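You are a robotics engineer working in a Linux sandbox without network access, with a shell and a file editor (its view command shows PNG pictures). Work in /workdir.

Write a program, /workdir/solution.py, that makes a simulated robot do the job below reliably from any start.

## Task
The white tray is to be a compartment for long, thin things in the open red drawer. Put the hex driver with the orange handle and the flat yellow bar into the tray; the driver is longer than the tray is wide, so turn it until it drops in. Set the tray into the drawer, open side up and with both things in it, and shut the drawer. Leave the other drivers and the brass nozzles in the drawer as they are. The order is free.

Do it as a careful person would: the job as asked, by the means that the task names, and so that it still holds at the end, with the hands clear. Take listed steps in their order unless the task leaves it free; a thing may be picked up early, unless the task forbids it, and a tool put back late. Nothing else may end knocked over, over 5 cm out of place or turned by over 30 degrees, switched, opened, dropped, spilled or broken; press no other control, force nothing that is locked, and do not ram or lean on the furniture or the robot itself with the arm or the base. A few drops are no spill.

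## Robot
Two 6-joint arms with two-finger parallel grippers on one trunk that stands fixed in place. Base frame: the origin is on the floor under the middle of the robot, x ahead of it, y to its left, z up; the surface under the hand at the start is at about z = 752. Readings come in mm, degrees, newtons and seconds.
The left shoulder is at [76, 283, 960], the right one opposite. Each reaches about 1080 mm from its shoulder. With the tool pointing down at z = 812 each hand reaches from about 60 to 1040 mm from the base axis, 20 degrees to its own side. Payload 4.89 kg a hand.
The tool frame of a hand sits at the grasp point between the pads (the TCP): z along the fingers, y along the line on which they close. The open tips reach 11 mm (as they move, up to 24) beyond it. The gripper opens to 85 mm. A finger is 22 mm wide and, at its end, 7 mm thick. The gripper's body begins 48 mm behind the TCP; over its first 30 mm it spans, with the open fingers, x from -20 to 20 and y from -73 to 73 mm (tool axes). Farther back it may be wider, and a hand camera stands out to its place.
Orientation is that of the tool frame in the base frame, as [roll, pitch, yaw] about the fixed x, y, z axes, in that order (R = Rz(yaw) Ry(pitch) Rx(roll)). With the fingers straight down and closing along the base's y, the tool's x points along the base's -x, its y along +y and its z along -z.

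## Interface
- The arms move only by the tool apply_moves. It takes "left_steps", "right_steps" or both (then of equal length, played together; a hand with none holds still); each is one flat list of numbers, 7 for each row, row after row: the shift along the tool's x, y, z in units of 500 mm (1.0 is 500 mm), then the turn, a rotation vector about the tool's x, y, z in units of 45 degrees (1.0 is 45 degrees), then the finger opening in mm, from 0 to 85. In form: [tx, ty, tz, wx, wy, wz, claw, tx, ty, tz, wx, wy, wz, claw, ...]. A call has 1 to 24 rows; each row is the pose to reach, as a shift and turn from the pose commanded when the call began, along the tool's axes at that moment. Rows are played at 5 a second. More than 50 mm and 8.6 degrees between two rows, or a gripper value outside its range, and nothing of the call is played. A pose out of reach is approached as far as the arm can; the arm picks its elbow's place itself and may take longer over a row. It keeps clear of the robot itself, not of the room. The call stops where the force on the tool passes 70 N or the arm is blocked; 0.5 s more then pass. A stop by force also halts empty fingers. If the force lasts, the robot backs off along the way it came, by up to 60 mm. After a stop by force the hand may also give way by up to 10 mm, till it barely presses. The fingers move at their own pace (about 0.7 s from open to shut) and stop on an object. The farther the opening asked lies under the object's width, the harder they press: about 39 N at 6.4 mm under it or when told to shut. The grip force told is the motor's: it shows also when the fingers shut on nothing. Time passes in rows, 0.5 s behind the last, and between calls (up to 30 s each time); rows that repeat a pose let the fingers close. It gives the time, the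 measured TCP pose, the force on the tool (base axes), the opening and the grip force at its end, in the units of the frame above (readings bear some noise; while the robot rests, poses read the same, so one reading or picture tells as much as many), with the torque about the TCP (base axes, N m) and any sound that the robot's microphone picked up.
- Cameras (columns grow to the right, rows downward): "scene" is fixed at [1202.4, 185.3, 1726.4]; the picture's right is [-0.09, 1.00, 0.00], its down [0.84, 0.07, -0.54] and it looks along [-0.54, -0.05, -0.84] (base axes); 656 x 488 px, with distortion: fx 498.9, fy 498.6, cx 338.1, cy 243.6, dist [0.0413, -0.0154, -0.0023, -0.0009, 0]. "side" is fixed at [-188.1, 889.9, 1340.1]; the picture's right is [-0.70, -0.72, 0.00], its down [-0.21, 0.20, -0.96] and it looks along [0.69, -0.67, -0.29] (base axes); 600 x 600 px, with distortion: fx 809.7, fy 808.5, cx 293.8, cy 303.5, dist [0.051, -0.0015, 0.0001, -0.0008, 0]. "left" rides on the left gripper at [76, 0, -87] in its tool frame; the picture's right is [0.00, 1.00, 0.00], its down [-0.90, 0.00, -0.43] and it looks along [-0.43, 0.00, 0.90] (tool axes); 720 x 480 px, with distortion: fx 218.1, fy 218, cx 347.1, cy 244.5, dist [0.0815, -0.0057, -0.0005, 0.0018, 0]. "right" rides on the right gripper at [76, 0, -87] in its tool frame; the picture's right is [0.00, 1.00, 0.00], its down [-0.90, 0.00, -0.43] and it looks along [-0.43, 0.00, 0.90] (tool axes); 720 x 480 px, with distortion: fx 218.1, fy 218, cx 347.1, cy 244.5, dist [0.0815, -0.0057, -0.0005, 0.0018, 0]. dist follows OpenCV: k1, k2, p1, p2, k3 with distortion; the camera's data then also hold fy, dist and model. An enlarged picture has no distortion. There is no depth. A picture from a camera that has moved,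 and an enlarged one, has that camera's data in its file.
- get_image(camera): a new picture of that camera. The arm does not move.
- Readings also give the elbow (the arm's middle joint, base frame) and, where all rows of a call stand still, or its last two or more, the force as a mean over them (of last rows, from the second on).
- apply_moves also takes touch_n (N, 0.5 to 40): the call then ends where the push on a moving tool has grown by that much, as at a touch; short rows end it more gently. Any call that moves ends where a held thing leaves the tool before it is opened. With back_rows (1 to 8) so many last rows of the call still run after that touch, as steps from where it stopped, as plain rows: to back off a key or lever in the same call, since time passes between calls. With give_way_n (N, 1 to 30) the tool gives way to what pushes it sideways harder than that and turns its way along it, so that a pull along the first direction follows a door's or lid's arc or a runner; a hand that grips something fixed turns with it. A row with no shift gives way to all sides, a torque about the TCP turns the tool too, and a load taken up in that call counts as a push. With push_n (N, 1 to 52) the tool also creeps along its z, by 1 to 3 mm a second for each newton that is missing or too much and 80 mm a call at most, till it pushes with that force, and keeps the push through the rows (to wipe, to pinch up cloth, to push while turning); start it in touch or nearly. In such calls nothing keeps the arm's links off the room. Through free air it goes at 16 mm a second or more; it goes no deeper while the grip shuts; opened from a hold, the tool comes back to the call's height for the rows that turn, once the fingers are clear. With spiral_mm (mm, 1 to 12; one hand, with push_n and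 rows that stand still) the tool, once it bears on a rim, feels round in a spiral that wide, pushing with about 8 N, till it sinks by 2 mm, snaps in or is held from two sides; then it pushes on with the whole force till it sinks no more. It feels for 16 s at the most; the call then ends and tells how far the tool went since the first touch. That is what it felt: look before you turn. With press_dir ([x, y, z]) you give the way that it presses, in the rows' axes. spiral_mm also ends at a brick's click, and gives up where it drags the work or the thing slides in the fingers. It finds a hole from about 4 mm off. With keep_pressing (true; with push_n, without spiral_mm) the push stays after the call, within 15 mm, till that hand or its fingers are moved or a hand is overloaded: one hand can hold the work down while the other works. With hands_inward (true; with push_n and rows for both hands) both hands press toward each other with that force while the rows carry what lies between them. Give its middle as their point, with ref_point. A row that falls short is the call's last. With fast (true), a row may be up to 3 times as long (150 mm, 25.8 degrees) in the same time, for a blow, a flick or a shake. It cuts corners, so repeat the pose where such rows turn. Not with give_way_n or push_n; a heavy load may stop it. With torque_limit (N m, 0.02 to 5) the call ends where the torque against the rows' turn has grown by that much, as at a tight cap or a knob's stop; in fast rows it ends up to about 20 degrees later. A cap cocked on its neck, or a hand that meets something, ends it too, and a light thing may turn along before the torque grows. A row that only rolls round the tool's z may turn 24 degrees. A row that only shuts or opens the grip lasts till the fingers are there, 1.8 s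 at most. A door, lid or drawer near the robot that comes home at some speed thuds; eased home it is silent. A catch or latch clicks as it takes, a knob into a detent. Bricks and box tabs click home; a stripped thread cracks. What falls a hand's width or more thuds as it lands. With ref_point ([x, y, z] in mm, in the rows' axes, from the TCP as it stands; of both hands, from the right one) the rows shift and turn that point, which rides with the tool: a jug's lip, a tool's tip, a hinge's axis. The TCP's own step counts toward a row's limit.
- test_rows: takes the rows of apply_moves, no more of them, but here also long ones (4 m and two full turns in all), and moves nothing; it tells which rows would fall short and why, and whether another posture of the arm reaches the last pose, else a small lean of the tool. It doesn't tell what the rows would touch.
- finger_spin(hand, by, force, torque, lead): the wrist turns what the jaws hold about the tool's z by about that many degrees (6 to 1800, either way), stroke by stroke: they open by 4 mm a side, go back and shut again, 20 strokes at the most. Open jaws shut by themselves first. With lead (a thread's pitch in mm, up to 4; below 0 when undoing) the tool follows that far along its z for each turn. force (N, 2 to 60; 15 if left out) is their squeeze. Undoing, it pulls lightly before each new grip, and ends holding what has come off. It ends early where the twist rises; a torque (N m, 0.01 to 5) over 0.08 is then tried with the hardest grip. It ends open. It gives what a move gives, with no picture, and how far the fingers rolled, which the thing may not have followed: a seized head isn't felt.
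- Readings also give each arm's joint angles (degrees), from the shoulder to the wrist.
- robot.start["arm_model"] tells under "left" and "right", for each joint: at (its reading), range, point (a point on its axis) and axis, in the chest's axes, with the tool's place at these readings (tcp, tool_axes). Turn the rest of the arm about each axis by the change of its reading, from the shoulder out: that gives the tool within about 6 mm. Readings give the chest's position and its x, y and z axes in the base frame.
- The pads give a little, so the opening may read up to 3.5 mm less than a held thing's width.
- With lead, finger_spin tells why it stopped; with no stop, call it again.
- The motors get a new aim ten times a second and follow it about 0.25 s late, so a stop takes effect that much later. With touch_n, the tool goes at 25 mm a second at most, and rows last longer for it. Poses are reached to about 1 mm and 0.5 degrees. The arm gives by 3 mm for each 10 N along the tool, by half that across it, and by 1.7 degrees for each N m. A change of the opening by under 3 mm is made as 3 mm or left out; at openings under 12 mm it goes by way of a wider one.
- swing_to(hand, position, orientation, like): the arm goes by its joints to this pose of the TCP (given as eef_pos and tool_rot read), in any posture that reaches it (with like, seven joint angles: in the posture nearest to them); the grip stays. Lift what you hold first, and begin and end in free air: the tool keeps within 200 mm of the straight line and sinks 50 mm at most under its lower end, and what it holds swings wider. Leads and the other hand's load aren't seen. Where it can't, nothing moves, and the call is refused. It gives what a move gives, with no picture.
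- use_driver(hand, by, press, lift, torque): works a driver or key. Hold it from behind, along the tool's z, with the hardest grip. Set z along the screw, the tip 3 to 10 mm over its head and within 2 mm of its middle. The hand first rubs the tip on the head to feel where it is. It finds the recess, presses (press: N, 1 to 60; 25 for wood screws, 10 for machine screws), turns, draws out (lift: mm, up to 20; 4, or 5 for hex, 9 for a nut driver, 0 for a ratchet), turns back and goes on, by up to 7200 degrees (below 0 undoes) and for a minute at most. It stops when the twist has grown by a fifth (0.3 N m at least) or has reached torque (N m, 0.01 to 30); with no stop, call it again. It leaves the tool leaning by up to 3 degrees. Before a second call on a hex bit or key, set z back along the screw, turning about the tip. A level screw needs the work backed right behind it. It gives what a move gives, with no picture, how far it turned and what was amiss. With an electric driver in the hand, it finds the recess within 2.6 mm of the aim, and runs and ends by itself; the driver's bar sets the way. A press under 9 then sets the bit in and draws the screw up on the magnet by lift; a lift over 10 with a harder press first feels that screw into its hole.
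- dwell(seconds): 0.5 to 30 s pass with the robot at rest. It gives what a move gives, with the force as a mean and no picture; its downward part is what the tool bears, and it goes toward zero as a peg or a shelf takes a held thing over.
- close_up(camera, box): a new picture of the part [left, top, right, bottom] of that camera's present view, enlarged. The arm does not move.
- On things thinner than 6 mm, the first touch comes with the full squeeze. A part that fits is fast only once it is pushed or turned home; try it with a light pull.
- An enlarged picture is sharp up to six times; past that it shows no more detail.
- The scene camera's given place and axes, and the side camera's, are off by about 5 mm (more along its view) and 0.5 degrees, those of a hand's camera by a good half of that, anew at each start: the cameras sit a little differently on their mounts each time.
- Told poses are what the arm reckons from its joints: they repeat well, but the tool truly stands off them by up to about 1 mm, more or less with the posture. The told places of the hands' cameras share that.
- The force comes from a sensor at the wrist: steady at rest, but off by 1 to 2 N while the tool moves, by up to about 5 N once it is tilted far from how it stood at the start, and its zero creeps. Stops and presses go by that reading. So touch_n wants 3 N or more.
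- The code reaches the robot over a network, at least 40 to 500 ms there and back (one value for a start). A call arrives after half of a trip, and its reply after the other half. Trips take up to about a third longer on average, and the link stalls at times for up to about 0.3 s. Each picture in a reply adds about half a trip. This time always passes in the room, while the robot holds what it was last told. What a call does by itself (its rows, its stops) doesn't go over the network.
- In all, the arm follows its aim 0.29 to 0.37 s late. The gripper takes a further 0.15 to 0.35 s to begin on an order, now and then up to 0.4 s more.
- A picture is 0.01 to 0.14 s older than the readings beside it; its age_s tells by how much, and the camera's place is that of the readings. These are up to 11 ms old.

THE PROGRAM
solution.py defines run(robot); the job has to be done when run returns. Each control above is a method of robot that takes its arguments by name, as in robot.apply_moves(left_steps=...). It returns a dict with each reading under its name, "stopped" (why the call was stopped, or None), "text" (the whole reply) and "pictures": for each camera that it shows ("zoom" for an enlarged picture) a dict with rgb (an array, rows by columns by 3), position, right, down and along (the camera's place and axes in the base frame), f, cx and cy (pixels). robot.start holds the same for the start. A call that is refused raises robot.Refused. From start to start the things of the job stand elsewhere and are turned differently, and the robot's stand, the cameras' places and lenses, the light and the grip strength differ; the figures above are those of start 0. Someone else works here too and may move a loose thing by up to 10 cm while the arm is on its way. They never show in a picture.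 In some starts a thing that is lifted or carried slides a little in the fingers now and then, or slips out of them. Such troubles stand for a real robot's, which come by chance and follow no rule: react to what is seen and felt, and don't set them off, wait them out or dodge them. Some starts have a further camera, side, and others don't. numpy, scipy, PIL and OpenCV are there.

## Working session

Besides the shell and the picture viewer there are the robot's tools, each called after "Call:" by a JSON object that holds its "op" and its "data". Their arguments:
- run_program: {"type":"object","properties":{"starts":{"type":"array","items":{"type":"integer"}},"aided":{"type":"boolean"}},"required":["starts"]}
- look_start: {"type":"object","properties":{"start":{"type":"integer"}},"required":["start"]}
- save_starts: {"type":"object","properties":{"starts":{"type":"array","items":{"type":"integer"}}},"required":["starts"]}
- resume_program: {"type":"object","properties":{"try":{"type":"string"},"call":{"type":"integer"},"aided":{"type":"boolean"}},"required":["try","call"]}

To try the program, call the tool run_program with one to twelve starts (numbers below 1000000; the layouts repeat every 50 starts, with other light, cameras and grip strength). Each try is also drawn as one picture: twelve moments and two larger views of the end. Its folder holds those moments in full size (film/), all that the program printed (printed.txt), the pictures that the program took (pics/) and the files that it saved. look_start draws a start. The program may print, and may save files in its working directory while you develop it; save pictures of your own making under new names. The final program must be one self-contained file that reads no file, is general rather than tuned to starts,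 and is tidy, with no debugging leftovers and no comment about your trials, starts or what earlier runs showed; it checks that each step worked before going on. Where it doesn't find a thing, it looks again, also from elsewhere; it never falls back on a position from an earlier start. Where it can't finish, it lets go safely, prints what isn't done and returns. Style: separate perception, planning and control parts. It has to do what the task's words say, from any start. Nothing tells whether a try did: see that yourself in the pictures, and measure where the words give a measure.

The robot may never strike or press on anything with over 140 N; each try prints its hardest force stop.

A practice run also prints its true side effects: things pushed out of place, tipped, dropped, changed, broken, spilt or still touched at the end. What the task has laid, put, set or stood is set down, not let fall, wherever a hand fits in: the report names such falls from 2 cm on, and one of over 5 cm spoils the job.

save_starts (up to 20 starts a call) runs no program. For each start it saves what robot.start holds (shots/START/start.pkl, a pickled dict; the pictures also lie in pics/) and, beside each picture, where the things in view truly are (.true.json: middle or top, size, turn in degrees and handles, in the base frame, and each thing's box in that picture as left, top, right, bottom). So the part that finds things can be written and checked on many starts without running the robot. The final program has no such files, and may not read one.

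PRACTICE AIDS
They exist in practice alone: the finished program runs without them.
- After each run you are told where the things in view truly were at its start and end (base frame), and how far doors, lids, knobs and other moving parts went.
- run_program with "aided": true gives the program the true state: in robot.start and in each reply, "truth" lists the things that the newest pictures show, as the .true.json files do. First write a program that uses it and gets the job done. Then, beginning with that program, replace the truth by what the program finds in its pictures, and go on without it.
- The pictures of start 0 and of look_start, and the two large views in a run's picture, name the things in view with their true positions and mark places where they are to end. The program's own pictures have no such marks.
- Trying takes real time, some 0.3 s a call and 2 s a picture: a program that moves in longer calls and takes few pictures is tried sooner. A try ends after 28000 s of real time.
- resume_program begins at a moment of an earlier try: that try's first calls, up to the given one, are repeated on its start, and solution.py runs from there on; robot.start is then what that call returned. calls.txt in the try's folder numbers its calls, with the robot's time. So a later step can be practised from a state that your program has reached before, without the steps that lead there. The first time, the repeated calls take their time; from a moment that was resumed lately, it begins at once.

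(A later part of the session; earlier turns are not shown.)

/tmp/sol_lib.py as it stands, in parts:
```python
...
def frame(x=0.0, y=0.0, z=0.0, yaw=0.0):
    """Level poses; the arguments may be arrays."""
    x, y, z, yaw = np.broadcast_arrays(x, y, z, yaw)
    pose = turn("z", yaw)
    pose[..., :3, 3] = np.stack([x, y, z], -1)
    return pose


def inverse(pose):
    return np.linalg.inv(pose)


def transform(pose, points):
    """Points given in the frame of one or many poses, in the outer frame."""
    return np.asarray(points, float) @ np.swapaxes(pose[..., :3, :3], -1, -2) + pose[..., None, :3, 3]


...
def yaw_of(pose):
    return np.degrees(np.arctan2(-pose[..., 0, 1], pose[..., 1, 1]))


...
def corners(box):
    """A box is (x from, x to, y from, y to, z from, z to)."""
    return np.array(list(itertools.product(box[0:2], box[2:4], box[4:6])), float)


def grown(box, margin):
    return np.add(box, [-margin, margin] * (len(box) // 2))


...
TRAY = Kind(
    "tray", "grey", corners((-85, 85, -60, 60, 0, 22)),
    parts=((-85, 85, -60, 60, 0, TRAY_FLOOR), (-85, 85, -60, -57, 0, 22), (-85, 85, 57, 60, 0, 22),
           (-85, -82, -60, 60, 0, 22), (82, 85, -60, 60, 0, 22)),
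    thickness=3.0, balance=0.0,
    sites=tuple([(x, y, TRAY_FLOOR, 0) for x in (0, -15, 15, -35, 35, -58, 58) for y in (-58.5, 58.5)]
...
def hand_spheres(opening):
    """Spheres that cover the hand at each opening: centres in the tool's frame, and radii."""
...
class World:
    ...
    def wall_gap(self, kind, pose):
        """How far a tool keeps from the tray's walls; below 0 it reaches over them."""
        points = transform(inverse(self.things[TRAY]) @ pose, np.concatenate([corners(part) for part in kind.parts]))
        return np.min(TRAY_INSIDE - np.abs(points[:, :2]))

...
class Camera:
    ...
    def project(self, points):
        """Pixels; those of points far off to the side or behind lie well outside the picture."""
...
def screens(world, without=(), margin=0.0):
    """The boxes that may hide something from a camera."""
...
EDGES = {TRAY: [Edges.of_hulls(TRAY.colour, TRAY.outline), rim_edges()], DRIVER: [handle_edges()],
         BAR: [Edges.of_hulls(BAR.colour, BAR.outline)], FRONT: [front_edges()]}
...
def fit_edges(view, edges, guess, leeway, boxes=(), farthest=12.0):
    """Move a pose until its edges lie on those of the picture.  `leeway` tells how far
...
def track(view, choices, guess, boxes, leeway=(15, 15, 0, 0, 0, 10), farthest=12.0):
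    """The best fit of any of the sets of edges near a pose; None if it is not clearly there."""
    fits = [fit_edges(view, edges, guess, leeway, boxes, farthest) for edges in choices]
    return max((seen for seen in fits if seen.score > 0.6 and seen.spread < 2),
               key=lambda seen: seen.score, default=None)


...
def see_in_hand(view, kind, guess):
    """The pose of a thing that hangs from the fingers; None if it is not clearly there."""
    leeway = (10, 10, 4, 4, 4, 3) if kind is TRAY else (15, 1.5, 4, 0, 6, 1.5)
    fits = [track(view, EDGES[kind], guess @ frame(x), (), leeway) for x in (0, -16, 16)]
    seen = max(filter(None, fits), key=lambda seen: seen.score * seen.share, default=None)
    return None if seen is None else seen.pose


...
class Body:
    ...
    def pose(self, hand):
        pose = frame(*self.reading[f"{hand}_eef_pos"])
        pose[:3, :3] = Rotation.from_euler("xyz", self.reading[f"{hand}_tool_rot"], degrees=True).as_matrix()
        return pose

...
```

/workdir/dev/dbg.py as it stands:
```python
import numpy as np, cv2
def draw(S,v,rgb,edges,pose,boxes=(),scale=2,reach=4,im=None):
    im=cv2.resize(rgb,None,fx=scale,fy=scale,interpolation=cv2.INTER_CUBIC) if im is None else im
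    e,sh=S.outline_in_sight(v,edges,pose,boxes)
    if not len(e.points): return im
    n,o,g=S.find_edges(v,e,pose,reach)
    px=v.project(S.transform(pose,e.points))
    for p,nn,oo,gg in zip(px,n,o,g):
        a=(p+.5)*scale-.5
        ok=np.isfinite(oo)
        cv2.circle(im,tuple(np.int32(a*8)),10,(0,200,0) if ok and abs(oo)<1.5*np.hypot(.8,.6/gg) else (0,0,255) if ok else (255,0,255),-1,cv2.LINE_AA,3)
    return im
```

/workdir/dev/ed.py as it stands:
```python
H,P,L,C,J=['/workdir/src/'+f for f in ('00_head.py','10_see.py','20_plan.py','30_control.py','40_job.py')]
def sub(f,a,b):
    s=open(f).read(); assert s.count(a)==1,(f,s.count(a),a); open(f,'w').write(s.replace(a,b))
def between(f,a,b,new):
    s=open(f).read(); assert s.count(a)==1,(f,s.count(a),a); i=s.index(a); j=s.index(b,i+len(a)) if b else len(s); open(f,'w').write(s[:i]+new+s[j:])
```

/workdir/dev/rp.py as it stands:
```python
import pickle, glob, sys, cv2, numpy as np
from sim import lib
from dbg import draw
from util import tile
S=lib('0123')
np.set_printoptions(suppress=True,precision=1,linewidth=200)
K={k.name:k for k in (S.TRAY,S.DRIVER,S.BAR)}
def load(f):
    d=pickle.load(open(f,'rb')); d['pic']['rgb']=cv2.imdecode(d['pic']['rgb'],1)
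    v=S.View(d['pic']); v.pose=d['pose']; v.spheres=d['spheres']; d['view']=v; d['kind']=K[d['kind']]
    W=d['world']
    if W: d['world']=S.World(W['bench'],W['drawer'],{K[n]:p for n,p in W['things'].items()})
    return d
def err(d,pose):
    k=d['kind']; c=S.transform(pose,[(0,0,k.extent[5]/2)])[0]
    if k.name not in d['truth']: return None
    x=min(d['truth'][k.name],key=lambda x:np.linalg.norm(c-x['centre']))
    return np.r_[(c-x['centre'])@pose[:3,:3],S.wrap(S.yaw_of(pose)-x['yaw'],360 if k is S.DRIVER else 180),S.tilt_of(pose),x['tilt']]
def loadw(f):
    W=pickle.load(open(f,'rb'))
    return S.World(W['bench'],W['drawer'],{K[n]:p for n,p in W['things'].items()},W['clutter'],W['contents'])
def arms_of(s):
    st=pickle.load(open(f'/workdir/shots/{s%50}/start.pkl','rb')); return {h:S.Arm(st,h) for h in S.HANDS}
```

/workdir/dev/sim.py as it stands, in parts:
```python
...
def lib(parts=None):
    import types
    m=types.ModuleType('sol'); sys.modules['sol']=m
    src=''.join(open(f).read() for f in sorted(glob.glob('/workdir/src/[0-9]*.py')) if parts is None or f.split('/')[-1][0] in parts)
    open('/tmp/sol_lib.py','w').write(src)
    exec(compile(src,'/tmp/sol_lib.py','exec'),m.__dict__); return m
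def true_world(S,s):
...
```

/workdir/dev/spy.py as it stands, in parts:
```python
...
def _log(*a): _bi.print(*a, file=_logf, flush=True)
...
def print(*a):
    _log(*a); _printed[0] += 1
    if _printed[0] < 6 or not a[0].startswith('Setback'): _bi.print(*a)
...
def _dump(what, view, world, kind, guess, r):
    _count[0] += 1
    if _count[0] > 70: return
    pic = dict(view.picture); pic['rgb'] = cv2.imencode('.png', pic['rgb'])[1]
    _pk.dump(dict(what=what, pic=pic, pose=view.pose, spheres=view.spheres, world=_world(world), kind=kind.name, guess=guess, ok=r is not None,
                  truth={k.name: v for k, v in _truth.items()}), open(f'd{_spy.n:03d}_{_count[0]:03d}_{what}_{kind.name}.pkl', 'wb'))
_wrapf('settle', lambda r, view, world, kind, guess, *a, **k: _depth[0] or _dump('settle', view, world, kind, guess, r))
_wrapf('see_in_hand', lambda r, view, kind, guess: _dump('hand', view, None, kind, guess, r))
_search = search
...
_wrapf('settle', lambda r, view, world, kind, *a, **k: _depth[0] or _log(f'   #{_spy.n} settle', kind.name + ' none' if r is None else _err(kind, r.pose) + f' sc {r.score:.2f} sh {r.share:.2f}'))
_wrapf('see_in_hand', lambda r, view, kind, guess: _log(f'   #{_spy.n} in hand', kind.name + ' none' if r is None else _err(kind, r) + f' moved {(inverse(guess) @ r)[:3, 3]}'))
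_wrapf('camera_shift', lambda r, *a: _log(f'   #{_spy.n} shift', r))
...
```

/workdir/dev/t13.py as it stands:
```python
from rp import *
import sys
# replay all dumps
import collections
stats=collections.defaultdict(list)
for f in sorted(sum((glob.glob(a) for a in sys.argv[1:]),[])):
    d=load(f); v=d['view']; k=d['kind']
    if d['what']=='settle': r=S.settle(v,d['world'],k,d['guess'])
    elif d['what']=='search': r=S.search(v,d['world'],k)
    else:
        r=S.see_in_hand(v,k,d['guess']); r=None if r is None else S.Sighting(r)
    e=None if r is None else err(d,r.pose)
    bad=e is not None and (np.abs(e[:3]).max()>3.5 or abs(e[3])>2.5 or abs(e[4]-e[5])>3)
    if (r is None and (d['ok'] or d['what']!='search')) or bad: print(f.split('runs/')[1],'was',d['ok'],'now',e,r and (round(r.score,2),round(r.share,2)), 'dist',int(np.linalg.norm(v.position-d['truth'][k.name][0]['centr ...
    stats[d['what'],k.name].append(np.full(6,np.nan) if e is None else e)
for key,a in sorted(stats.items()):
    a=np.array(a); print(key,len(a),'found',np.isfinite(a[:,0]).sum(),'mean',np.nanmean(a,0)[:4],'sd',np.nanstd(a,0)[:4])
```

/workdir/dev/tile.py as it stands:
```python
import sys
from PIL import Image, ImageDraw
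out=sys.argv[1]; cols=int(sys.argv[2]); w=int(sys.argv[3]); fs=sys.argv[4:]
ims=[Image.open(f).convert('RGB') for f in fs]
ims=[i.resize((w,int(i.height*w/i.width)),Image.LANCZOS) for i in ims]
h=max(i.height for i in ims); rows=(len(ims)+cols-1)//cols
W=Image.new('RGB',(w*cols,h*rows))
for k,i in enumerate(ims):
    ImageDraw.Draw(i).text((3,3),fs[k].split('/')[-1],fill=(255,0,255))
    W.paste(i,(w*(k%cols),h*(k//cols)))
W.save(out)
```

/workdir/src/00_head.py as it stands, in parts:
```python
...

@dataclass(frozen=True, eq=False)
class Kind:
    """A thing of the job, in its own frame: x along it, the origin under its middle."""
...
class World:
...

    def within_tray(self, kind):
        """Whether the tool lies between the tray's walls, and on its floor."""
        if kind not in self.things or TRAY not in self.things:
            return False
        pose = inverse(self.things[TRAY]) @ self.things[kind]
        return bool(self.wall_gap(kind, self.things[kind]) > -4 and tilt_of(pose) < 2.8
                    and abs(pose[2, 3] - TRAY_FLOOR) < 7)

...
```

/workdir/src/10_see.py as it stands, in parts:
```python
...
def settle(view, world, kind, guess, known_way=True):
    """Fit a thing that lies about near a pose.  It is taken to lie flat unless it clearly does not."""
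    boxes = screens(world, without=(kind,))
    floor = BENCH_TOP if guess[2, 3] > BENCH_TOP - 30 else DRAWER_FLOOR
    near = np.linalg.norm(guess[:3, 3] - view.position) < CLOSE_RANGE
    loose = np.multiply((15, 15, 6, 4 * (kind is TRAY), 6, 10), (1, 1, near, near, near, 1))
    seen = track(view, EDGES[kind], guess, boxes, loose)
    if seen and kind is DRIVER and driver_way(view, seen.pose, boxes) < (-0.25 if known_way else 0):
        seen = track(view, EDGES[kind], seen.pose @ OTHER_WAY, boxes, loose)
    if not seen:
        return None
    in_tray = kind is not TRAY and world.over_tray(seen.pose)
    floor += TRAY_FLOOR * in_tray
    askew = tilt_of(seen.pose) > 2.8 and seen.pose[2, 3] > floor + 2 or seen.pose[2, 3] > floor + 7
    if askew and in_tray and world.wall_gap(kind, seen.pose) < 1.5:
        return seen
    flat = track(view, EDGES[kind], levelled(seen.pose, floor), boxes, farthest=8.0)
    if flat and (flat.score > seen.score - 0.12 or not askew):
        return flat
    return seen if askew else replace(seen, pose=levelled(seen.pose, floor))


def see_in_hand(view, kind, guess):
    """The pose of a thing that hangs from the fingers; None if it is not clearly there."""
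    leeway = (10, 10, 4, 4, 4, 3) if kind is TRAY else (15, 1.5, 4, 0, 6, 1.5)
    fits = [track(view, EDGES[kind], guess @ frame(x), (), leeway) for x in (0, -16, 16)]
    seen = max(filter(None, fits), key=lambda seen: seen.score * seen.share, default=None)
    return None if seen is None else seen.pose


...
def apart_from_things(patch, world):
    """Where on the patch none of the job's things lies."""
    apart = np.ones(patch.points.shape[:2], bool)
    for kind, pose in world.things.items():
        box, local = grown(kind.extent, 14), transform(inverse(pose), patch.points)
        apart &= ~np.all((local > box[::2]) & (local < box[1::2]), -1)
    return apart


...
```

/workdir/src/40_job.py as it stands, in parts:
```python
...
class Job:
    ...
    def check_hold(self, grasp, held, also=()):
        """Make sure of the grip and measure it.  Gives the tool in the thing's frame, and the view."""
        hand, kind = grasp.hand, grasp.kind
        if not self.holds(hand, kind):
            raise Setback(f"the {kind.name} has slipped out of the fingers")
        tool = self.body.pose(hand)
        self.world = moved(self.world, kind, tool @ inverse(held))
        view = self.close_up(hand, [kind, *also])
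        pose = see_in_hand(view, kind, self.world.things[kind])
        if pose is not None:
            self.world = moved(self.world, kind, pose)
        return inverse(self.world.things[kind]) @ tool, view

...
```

View /workdir/v/a.png

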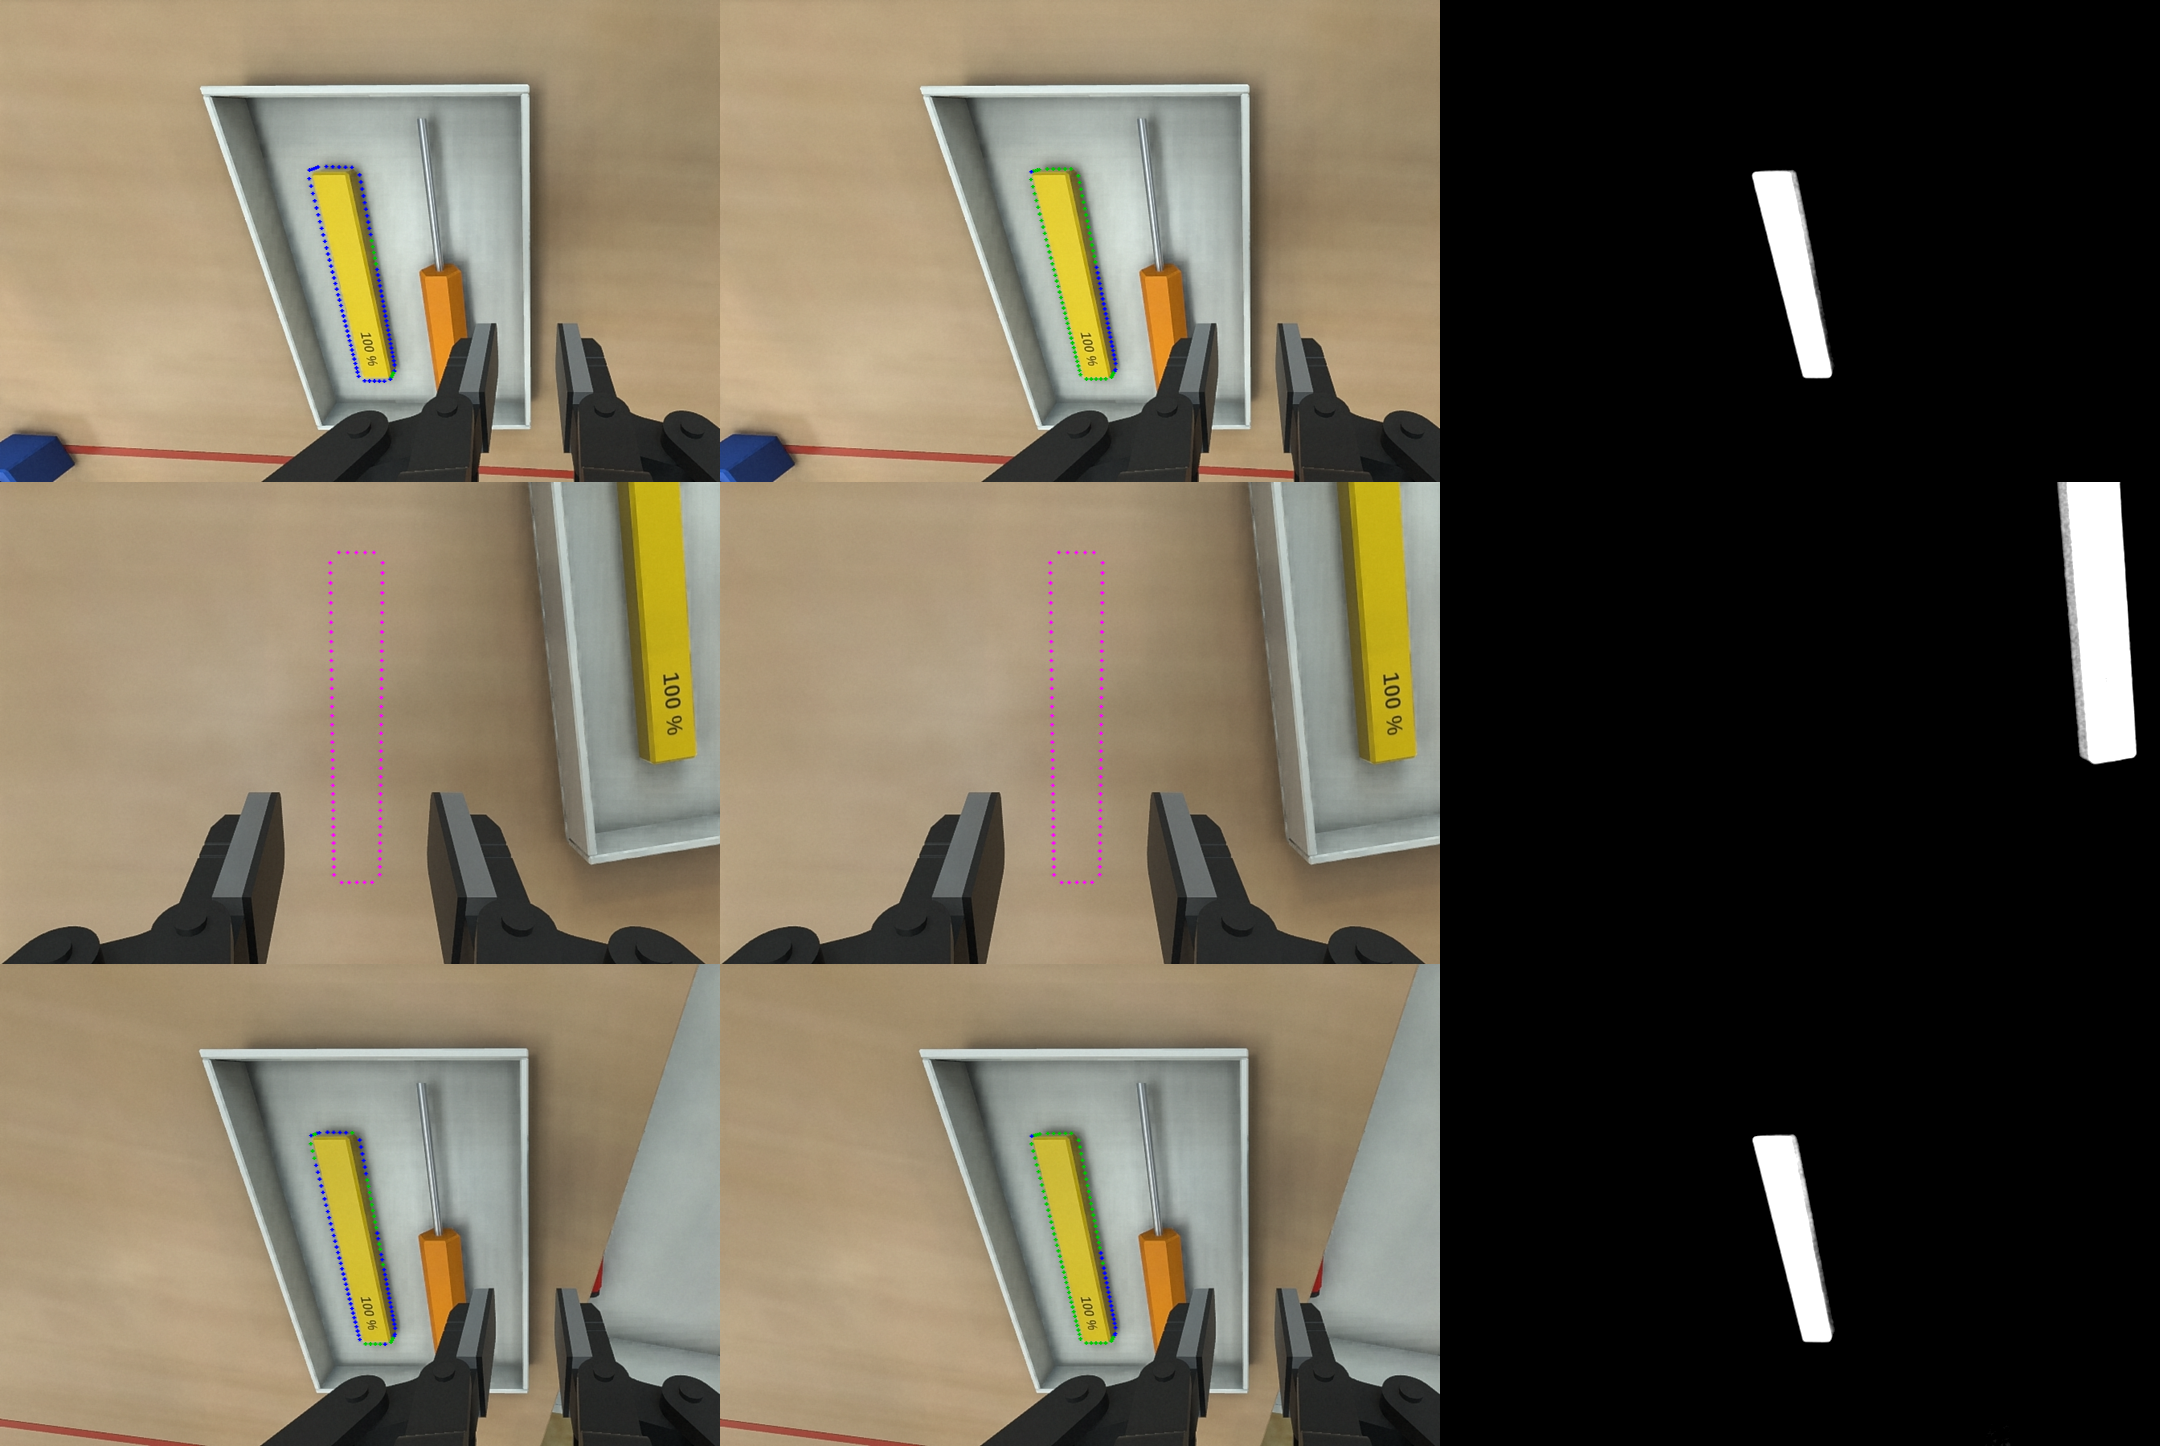

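```bash
cd /workdir/dev; cat > /tmp/e.py <<'E'
from ed import *
sub(H,'''    def within_tray(self, kind):''','''    def crosses_something(self, kind, pose):
        """Whether a tool, seen from above, reaches over anything that could prop it up."""
        points = transform(pose, [(x, y, 0) for box in kind.parts for x in np.arange(box[0], box[1], 2.0) for y in box[2:4]])
        boxes = [(place, box) for other, place in self.things.items() if other is not kind
                 for box in other.parts if box != TRAY.parts[0]]
        return any(inside(transform(inverse(place), points), grown(box[:4], 1.5)).any()
                   for place, box in boxes + self.clutter + self.contents)

    def within_tray(self, kind):''')
sub(H,'''@dataclass(frozen=True, eq=False)
class Kind:''','''def inside(points, box):
    """Whether points lie in a box, or over it if it has no heights."""
    points = points[..., :len(box) // 2]
    return np.all((points > box[::2]) & (points < box[1::2]), -1)


@dataclass(frozen=True, eq=False)
class Kind:''')
sub(P,'''        box, local = grown(kind.extent, 14), transform(inverse(pose), patch.points)
        apart &= ~np.all((local > box[::2]) & (local < box[1::2]), -1)
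''','''        apart &= ~inside(transform(inverse(pose), patch.points), grown(kind.extent, 14))
''')
sub(P,'''    if askew and in_tray and world.wall_gap(kind, seen.pose) < 1.5:
        return seen
''','''    askew &= kind is TRAY or world.crosses_something(kind, seen.pose)
    if askew and in_tray and world.wall_gap(kind, seen.pose) < 1.5:
        return seen
''')
between(P,'def see_in_hand(','''

# =====''','''def see_in_hand(view, kind, guess, tool):
    """The pose of a thing that hangs from the fingers; None if it is not clearly there.
    It can slide and turn between the pads, but hardly in any other way."""
    by_its_end = abs(guess[:3, 0] @ tool[:3, 1]) > 0.7
    leeway = (1.5, 15, 4, 6, 0, 1.5) if by_its_end else (15, 1.5, 4, 0, 6, 1.5)
    guesses = guess @ (frame(0, (0, -16, 16)) if by_its_end else frame((0, -16, 16)))
    fits = [track(view, EDGES[kind], guess, (), leeway) for guess in guesses]
    seen = max(filter(None, fits), key=lambda seen: seen.score * seen.share, default=None)
    return None if seen is None else seen.pose
''')
sub(J,'see_in_hand(view, kind, self.world.things[kind])','see_in_hand(view, kind, self.world.things[kind], tool)')
sub('/workdir/dev/spy.py',"lambda r, view, kind, guess: _dump('hand'","lambda r, view, kind, guess, tool: _dump('hand'")
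sub('/workdir/dev/spy.py',"lambda r, view, kind, guess: _log(","lambda r, view, kind, guess, tool: _log(")
sub('/workdir/dev/t13.py',"S.see_in_hand(v,k,d['guess'])","S.see_in_hand(v,k,d['guess'],tool_of(d))")
sub('/workdir/dev/rp.py',"def err(","""def tool_of(d):
    T=np.eye(4); T[:3,1]=d['view'].pose[:3,0]
    sp=np.array([c for c,r in d['spheres']]); n=len(sp)//2; sp=sp[:n] if np.linalg.norm(sp[0]-d['view'].position)<np.linalg.norm(sp[n]-d['view'].position) else sp[n:]
    m=(len(S.hand_spheres(np.array(20.))[1])-8)//2; y=sp[0]-sp[m]; T[:3,1]=y/np.linalg.norm(y); return T
def err(""")
sub('/workdir/dev/rp.py',"{K[n]:p for n,p in W['things'].items()})\n    return d","{K[n]:p for n,p in W['things'].items()},W['clutter'],W['contents'])\n    return d")
E
PYTHONPATH=. python3 /tmp/e.py; (time python3 t13.py '../runs/01[01]*/d*hand*.pkl' > /tmp/o1.txt) 2>&1 | grep real & python3 t13.py '../runs/01[01]*/d*settle*.pkl' > /tmp/o2.txt; wait; cat /tmp/o1.txt /tmp/o2.txt
```

```text
real	0m19.381s
010_start2/d064_026_hand_bar.pkl was True now [ 2.2 -0.1 -3.5  0.1  0.2  1. ] (0.0, 0.0) dist 133
010_start3/d060_029_hand_tray.pkl was False now None None dist 172
011_start10/d024_013_hand_tray.pkl was True now [ -1.4 -12.8  -2.9  -0.4   0.7   0. ] (0.0, 0.0) dist 156
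011_start11/d069_032_hand_tray.pkl was True now [ 0.4  2.2  5.1 -0.1  0.2  4. ] (0.0, 0.0) dist 146
011_start11/d073_033_hand_tray.pkl was True now [ 0.2  2.2  4.9 -0.1  0.3  4. ] (0.0, 0.0) dist 146
011_start11/d077_034_hand_tray.pkl was True now [0.4 2.1 4.6 0.  0.3 4. ] (0.0, 0.0) dist 146
011_start11/d081_035_hand_tray.pkl was True now [-0.3  1.6  4.4  0.   0.3  4. ] (0.0, 0.0) dist 146
011_start11/d085_036_hand_tray.pkl was True now [-0.1  2.   5.   0.4  0.2  4. ] (0.0, 0.0) dist 146
011_start11/d089_037_hand_tray.pkl was True now [ 0.5  2.2  4.6 -0.1  0.3  4. ] (0.0, 0.0) dist 146
011_start11/d092_039_hand_tray.pkl was True now [-0.3  1.1  4.1  0.6  2.1  3. ] (0.0, 0.0) dist 148
011_start11/d096_040_hand_tray.pkl was True now [0.3 0.8 4.5 0.7 0.7 4. ] (0.0, 0.0) dist 148
011_start11/d100_041_hand_tray.pkl was True now [ 0.3  0.1  5.3 -0.2  0.1  5. ] (0.0, 0.0) dist 149
011_start11/d104_042_hand_tray.pkl was True now [0.1 0.7 5.3 0.3 0.2 5. ] (0.0, 0.0) dist 149
011_start11/d108_043_hand_tray.pkl was True now [ 0.6  0.7  5.2 -0.1  0.3  5. ] (0.0, 0.0) dist 149
011_start11/d112_044_hand_tray.pkl was True now [ 0.4  0.8  5.1 -0.2  0.2  5. ] (0.0, 0.0) dist 149
011_start11/d116_045_hand_tray.pkl was True now [ 0.2 -0.   5.2 -0.1  0.1  5. ] (0.0, 0.0) dist 149
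011_start12/d041_018_hand_driver.pkl was True now [ 3.6 -0.6 -3.  -0.5  0.6  1. ] (0.0, 0.0) dist 143
011_start13/d023_013_hand_driver.pkl was True now [-3.8  0.7 -3.6  0.1  1.1  0. ] (0.0, 0.0) dist 107
011_start14/d021_012_hand_driver.pkl was True now [ 3.9 -0.  -0.9 -0.2  0.7  0. ] (0.0, 0.0) dist 146
011_start16/d046_018_hand_driver.pkl was True now [ 1.2 -0.2 -0.  -0.2  1.9 90. ] (0.0, 0.0) dist 144
011_start16/d048_019_hand_driver.pkl was True now [ 2.6 -0.9 -1.  -0.1  1.1 90. ] (0.0, 0.0) dist 144
011_start17/d025_014_hand_driver.pkl was True now [ 5.7 -0.4 -2.   0.5  0.6  1. ] (0.0, 0.0) dist 150
('hand', 'bar') 38 found 38 mean [ 0.5  0.2 -0.9 -0. ] sd [1.5 0.6 1.  0.3]
('hand', 'driver') 37 found 37 mean [ 0.7 -0.  -1.4  0.1] sd [1.9 0.7 0.8 0.4]
('hand', 'tray') 65 found 64 mean [-0.1  0.2  0.7  0.1] sd [0.8 1.8 2.3 0.3]
010_start1/d009_006_settle_bar.pkl was True now [ 2.  -3.8  0.   0.4  0.   0. ] (np.float64(1.0), np.float64(1.0)) dist 640
010_start1/d061_029_settle_bar.pkl was False now None None dist 204
010_start1/d075_035_settle_bar.pkl was False now None None dist 202
010_start2/d072_032_settle_bar.pkl was False now None None dist 198
010_start2/d085_038_settle_bar.pkl was False now None None dist 198
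010_start3/d054_027_settle_bar.pkl was False now None None dist 207
010_start3/d070_033_settle_driver.pkl was True now [ 0.2  0.6  0.   0.6  0.  46. ] (np.float64(0.99), np.float64(1.0)) dist 300
010_start3/d076_037_settle_driver.pkl was True now [-1.2 -0.5  0.   0.4  0.  46. ] (np.float64(0.94), np.float64(1.0)) dist 189
010_start3/d076_038_settle_bar.pkl was False now None None dist 209
010_start3/d089_043_settle_driver.pkl was True now [-0.4 -0.5  0.   0.5  0.  46. ] (np.float64(0.94), np.float64(1.0)) dist 191
010_start4/d008_006_settle_bar.pkl was True now [-3.7 -0.6  0.  -0.5  0.   0. ] (np.float64(0.97), np.float64(1.0)) dist 583
010_start4/d058_031_settle_bar.pkl was False now None None dist 212
010_start5/d047_024_settle_bar.pkl was False now None None dist 206
010_start5/d060_030_settle_bar.pkl was False now None None dist 205
010_start7/d057_030_settle_bar.pkl was False now None None dist 205
010_start8/d018_012_settle_driver.pkl was False now None None dist 164
011_start11/d127_050_settle_bar.pkl was False now None None dist 214
011_start11/d142_058_settle_driver.pkl was True now [-0.1 -0.3  0.   0.3  0.  46. ] (np.float64(0.99), np.float64(1.0)) dist 259
011_start11/d147_062_settle_driver.pkl was True now [-0.3 -0.7  0.   0.4  0.  46. ] (np.float64(0.95), np.float64(0.46)) dist 182
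011_start11/d159_067_settle_driver.pkl was True now [-0.6 -0.4  0.  -0.4  0.  46. ] (np.float64(0.96), np.float64(0.54)) dist 183
011_start12/d075_035_settle_bar.pkl was False now None None dist 202
011_start13/d009_006_settle_bar.pkl was True now [ 4.1 -2.3  0.   0.1  0.   0. ] (np.float64(1.0), np.float64(1.0)) dist 509
011_start14/d009_006_settle_bar.pkl was True now [-5.2 -1.5  0.   0.5  0.   0. ] (np.float64(1.0), np.float64(1.0)) dist 513
011_start14/d029_016_settle_bar.pkl was True now [-4.1  0.3  0.   0.4  0.   0. ] (np.float64(0.95), np.float64(1.0)) dist 183
011_start14/d061_031_settle_driver.pkl was True now [-0.2 -0.4  0.  -0.2  0.  90. ] (np.float64(0.99), np.float64(1.0)) dist 264
011_start14/d066_034_settle_bar.pkl was True now [ -0.3  -0.9   0.   -0.    0.  180. ] (np.float64(1.0), np.float64(1.0)) dist 268
011_start14/d069_036_settle_driver.pkl was True now [ 1.4  0.9  0.   0.1  0.  90. ] (np.float64(0.9), np.float64(1.0)) dist 182
011_start14/d069_037_settle_bar.pkl was True now [ -0.1   1.7   0.    0.1   0.  180. ] (np.float64(0.87), np.float64(0.83)) dist 195
011_start14/d081_041_settle_driver.pkl was True now [ 0.7  0.3  0.   0.9  0.  90. ] (np.float64(0.9), np.float64(1.0)) dist 187
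011_start14/d081_042_settle_bar.pkl was False now None None dist 199
011_start15/d053_027_settle_bar.pkl was False now None None dist 206
011_start15/d066_033_settle_bar.pkl was False now None None dist 206
011_start16/d039_016_settle_driver.pkl was True now [ 0.2 -0.5  0.   0.3  0.  90. ] (np.float64(1.0), np.float64(1.0)) dist 255
011_start16/d041_017_settle_driver.pkl was True now [-0.8 -0.6  0.   0.4  0.  90. ] (np.float64(0.89), np.float64(1.0)) dist 190
011_start16/d053_022_settle_driver.pkl was True now [-0.5 -0.8  0.  -0.   0.  90. ] (np.float64(0.87), np.float64(1.0)) dist 192
011_start16/d070_030_settle_driver.pkl was True now [-0.5 -1.7  0.  -0.6  0.  90. ] (np.float64(0.92), np.float64(1.0)) dist 185
011_start16/d070_031_settle_bar.pkl was False now None None dist 202
011_start16/d083_036_settle_driver.pkl was True now [-1.  -1.5  0.  -0.3  0.  90. ] (np.float64(0.9), np.float64(1.0)) dist 184
011_start16/d083_037_settle_bar.pkl was False now None None dist 201
011_start17/d015_010_settle_driver.pkl was False now None None dist 182
('settle', 'bar') 117 found 100 mean [-0.   0.1  0.   0. ] sd [1.4 1.  0.  0.4]
('settle', 'driver') 106 found 104 mean [-0.2 -0.1  0.   0.2] sd [1.  0.8 0.  0.4]
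('settle', 'tray') 147 found 147 mean [-0.2 -0.1  0.   0.1] sd [0.8 0.9 0.  0.3]
```

```bash
cd /workdir; python3 dev/tile.py v/b.png 3 656 shots/6/pics/000_scene.png shots/9/pics/000_scene.png shots/26/pics/000_scene.png; ls shots/6/pics shots/9/pics shots/26/pics; cd dev; python3 - <<'E'
from sim import *
S=lib('02')
np.set_printoptions(suppress=True,precision=0)
for s in range(30):
    w=true_world(S,s)
    print(s,'bench',w.bench[:2,3],*[f"{k.name} {(S.inverse(w.bench)@p)[:2,3]} {S.yaw_of(p):.0f} |" for k,p in sorted(w.things.items(),key=lambda a:a[0].name)])
E
```

```text
shots/26/pics:
000_left.json
000_left.png
000_left.true.json
000_right.json
000_right.png
000_right.true.json
000_scene.json
000_scene.png
000_scene.true.json
000_side.json
000_side.png
000_side.true.json

shots/6/pics:
000_left.json
000_left.png
000_left.true.json
000_right.json
000_right.png
000_right.true.json
000_scene.json
000_scene.png
000_scene.true.json
000_side.json
000_side.png
000_side.true.json

shots/9/pics:
000_left.json
000_left.png
000_left.true.json
000_right.json
000_right.png
000_right.true.json
000_scene.json
000_scene.png
000_scene.true.json
000_side.json
000_side.png
000_side.true.json
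0 bench [676.  17.] bar [72. 71.] 90 | driver [344. 104.] 95 | tray [183. 170.] -91 |
1 bench [676.  17.] bar [ 223. -236.] -116 | driver [158. 400.] 178 | tray [ 83. 207.] 166 |
2 bench [626. -33.] bar [ 198. -236.] -159 | driver [215. 167.] -16 | tray [177.  25.] 172 |
3 bench [626. -33.] bar [  66. -254.] 85 | driver [103. 236.] 75 | tray [282.  -1.] -125 |
4 bench [676.  17.] bar [ 168. -184.] 166 | driver [ 90. 271.] 0 | tray [166.   7.] -19 |
5 bench [676. -83.] bar [ 161. -346.] 32 | driver [ 62. 308.] -171 | tray [251. 110.] -146 |
6 bench [626. 117.] bar [ 259. -289.] 28 | driver [93. 66.] -2 | tray [101. -65.] 37 |
7 bench [676.  17.] bar [230. -66.] 160 | driver [185. 368.] 48 | tray [132. 204.] 14 |
8 bench [626. -83.] bar [120. -71.] -70 | driver [ 63. 177.] -118 | tray [299.  38.] 138 |
9 bench [676. -33.] bar [369. -78.] 174 | driver [144. 351.] -1 | tray [312.  59.] -13 |
10 bench [726. -33.] bar [  85. -119.] 98 | driver [145. 323.] -42 | tray [304.  20.] 92 |
11 bench [676. -33.] bar [136. -55.] 160 | driver [181. 409.] -52 | tray [325. 105.] -86 |
12 bench [726.  17.] bar [  77. -239.] -95 | driver [123. 176.] -64 | tray [285.  54.] 75 |
13 bench [676. -33.] bar [129. -88.] 46 | driver [198. 426.] -133 | tray [197.  66.] -26 |
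14 bench [676. -33.] bar [349.  75.] 107 | driver [ 95. 266.] 9 | tray [195.  57.] 53 |
15 bench [576. -33.] bar [ 223. -293.] -167 | driver [ 65. 167.] 178 | tray [218.  21.] -155 |
16 bench [676. -33.] bar [  50. -153.] -19 | driver [ 73. 327.] 52 | tray [306. -29.] 21 |
17 bench [626. -33.] bar [ 148. -268.] -21 | driver [318. 132.] -66 | tray [122.  95.] 164 |
18 bench [676. -33.] bar [ 238. -190.] 139 | driver [169. 442.] -64 | tray [104.  21.] -100 |
19 bench [676. -33.] bar [118. -33.] -100 | driver [105. 413.] 6 | tray [ 96. 237.] -31 |
20 bench [526.  17.] bar [ 154. -235.] 38 | driver [438. 192.] -171 | tray [319.  12.] -3 |
21 bench [726. -33.] bar [ 90. -17.] 112 | driver [239. 427.] -67 | tray [241.  47.] 76 |
22 bench [626. -83.] bar [ 152. -114.] -135 | driver [189. 235.] -5 | tray [288.  47.] 53 |
23 bench [726. -83.] bar [ 97. -16.] -15 | driver [94. 52.] 3 | tray [280. 137.] 106 |
24 bench [626.  17.] bar [ 289. -248.] 175 | driver [ 90. 172.] 30 | tray [142.  11.] 3 |
25 bench [726.  17.] bar [  47. -342.] -17 | driver [ 91. -29.] -76 | tray [237.  -4.] 62 |
26 bench [576.  67.] bar [ 222. -340.] 70 | driver [124. 310.] -81 | tray [130. -38.] 84 |
27 bench [676. -83.] bar [  70. -166.] 41 | driver [140. 279.] -134 | tray [281.  12.] 125 |
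28 bench [ 576. -133.] bar [149. -76.] 109 | driver [151. 339.] 119 | tray [361. -18.] 16 |
29 bench [626. -33.] bar [ 179. -176.] 98 | driver [157.  33.] 71 | tray [287. 243.] 147 |
```

```bash
cd /workdir/dev; grep -n "#2[0-9] \|MOVE #1" ../runs/011_start10/log.txt | cut -c1-170; grep -n "#60 " ../runs/010_start3/log.txt | cut -c1-170; cat > t18.py <<'E'
from rp import *
ims=[]
for f in sys.argv[1:]:
    d=load(f); v=d['view']; k=d['kind']; w=d['world']; boxes=S.screens(w,without=(k,))
    e=S.EDGES[k][0]; o=[]
    for g,lee in ((d['guess'],(15,15,6,0,6,10)),(d['guess'],(15,15,0,0,0,10))):
        s=S.fit_edges(v,e,g,lee,boxes); o+=[err(d,s.pose),round(s.score,2)]
    print(f[8:],*o)
    px=v.project(S.transform(s.pose,S.corners(k.extent))); c=px.mean(0).astype(int); x0=np.clip(c[0]-80,0,560); y0=np.clip(c[1]-130,0,220)
    a=draw(S,v,d['pic']['rgb'],e,s.pose,boxes,scale=2)[...,::-1][2*y0:2*y0+520,2*x0:2*x0+320]
    b=cv2.resize(cv2.cvtColor(np.uint8(v.maps[k.colour]*255),cv2.COLOR_GRAY2BGR),None,fx=2,fy=2)[2*y0:2*y0+520,2*x0:2*x0+320]
    ims+=[a,b]
    print('   row',d['pic']['rgb'][c[1],c[0]-24:c[0]+25:4].tolist())
cv2.imwrite('/workdir/v/a.png',np.vstack([np.hstack(ims[i:i+6]) for i in range(0,len(ims),6)]))
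E
R=../runs; python3 t18.py $R/010_start1/d061_029* $R/010_start2/d072_032* $R/010_start3/d054_027* $R/010_start5/d047_024* $R/011_start12/d075_035* $R/011_start16/d070_031*
```

```text
25:MOVE #16 t38.6 left tray -> bench tilt 45 skew 0 cant 0 at [84. -6.] open 21 bal 0 cost 38
27:   #24 in hand tray [1039.3  -14.2  911.9] yaw 92.5 tilt 0.6  ERR [-0.5 -8.3 -2.2] yaw 0.5 tt 0 moved [ -0.  -10.3  -2.1]
28:   #26 in hand tray [839.4  40.  914.4] yaw 91.3 tilt 0.9  ERR [-0.1 -3.5 -1.6] yaw 0.3 tt 1 moved [-0.2  4.1  0.2]
29:   #28 t65.1 left [826.0, 123.3, 929.0] F [-0.7, -1.6, -0.7] gap 2.7 ['stopped in row 2 (left hand): TOUCH']
30:   #28 lower True [ 0.   0.1 -1.3]
52:   #60 in hand tray none
010_start1/d061_029_settle_bar.pkl [0.  0.6 2.5 0.7 1.2 0. ] 0.0 [-0.5  1.9  0.   0.   0.   0. ] 0.0
   row [[148, 146, 139], [135, 134, 126], [190, 172, 92], [209, 183, 39], [209, 181, 35], [210, 180, 35], [211, 183, 38], [210, 183, 39], [211, 182, 37], [200, 173, 40], [138, 110, 32], [108, 88, 41], [91, 83, 68]]
010_start2/d072_032_settle_bar.pkl [-0.7 -1.4  0.4  2.3  3.7  0. ] 0.0 [-0.5 -1.6  0.   0.2  0.   0. ] 0.0
   row [[155, 157, 146], [141, 141, 130], [229, 206, 79], [234, 205, 37], [234, 204, 36], [234, 203, 37], [232, 202, 35], [232, 202, 35], [229, 200, 33], [229, 200, 42], [178, 146, 43], [114, 92, 45], [104, 90, 61]]
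010_start3/d054_027_settle_bar.pkl [ 1.6 -2.  -1.3  1.7  2.   0. ] 0.0 [ 0.9 -1.3  0.   0.6  0.   0. ] 0.0
   row [[175, 184, 187], [170, 176, 164], [217, 196, 40], [224, 200, 36], [219, 198, 34], [222, 200, 34], [222, 200, 35], [223, 203, 39], [223, 202, 38], [232, 207, 51], [178, 154, 33], [112, 97, 56], [92, 83, 53]]
010_start5/d047_024_settle_bar.pkl [ 1.3 -2.2 -1.7  1.7  2.2  0. ] 0.0 [ 0.5 -1.2  0.   0.5  0.   0. ] 0.0
   row [[151, 159, 158], [153, 154, 130], [204, 183, 35], [207, 186, 30], [207, 185, 29], [207, 186, 30], [209, 187, 31], [206, 185, 30], [209, 187, 34], [204, 181, 37], [165, 141, 39], [113, 96, 52], [98, 85, 52]]
011_start12/d075_035_settle_bar.pkl [-101.2 -251.1  147.1  -29.7    4.5    0. ] 0.0 [-101.2 -251.1  147.1  -29.7    4.5    0. ] 0.0
   row [[46, 49, 52], [45, 49, 52], [47, 50, 51], [48, 51, 53], [44, 50, 50], [44, 47, 49], [44, 48, 50], [44, 48, 50], [22, 26, 28], [21, 25, 27], [23, 27, 28], [24, 28, 30], [32, 37, 40]]
011_start16/d070_031_settle_bar.pkl [-0.5  4.  -1.1  1.   2.8  0. ] 0.0 [ 0.3  3.4  0.  -0.6  0.   0. ] 0.0
   row [[169, 172, 166], [184, 177, 131], [244, 219, 38], [244, 218, 32], [244, 219, 32], [245, 219, 34], [245, 219, 33], [244, 219, 33], [243, 219, 33], [245, 218, 40], [201, 164, 37], [141, 114, 54], [127, 105, 58]]
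```

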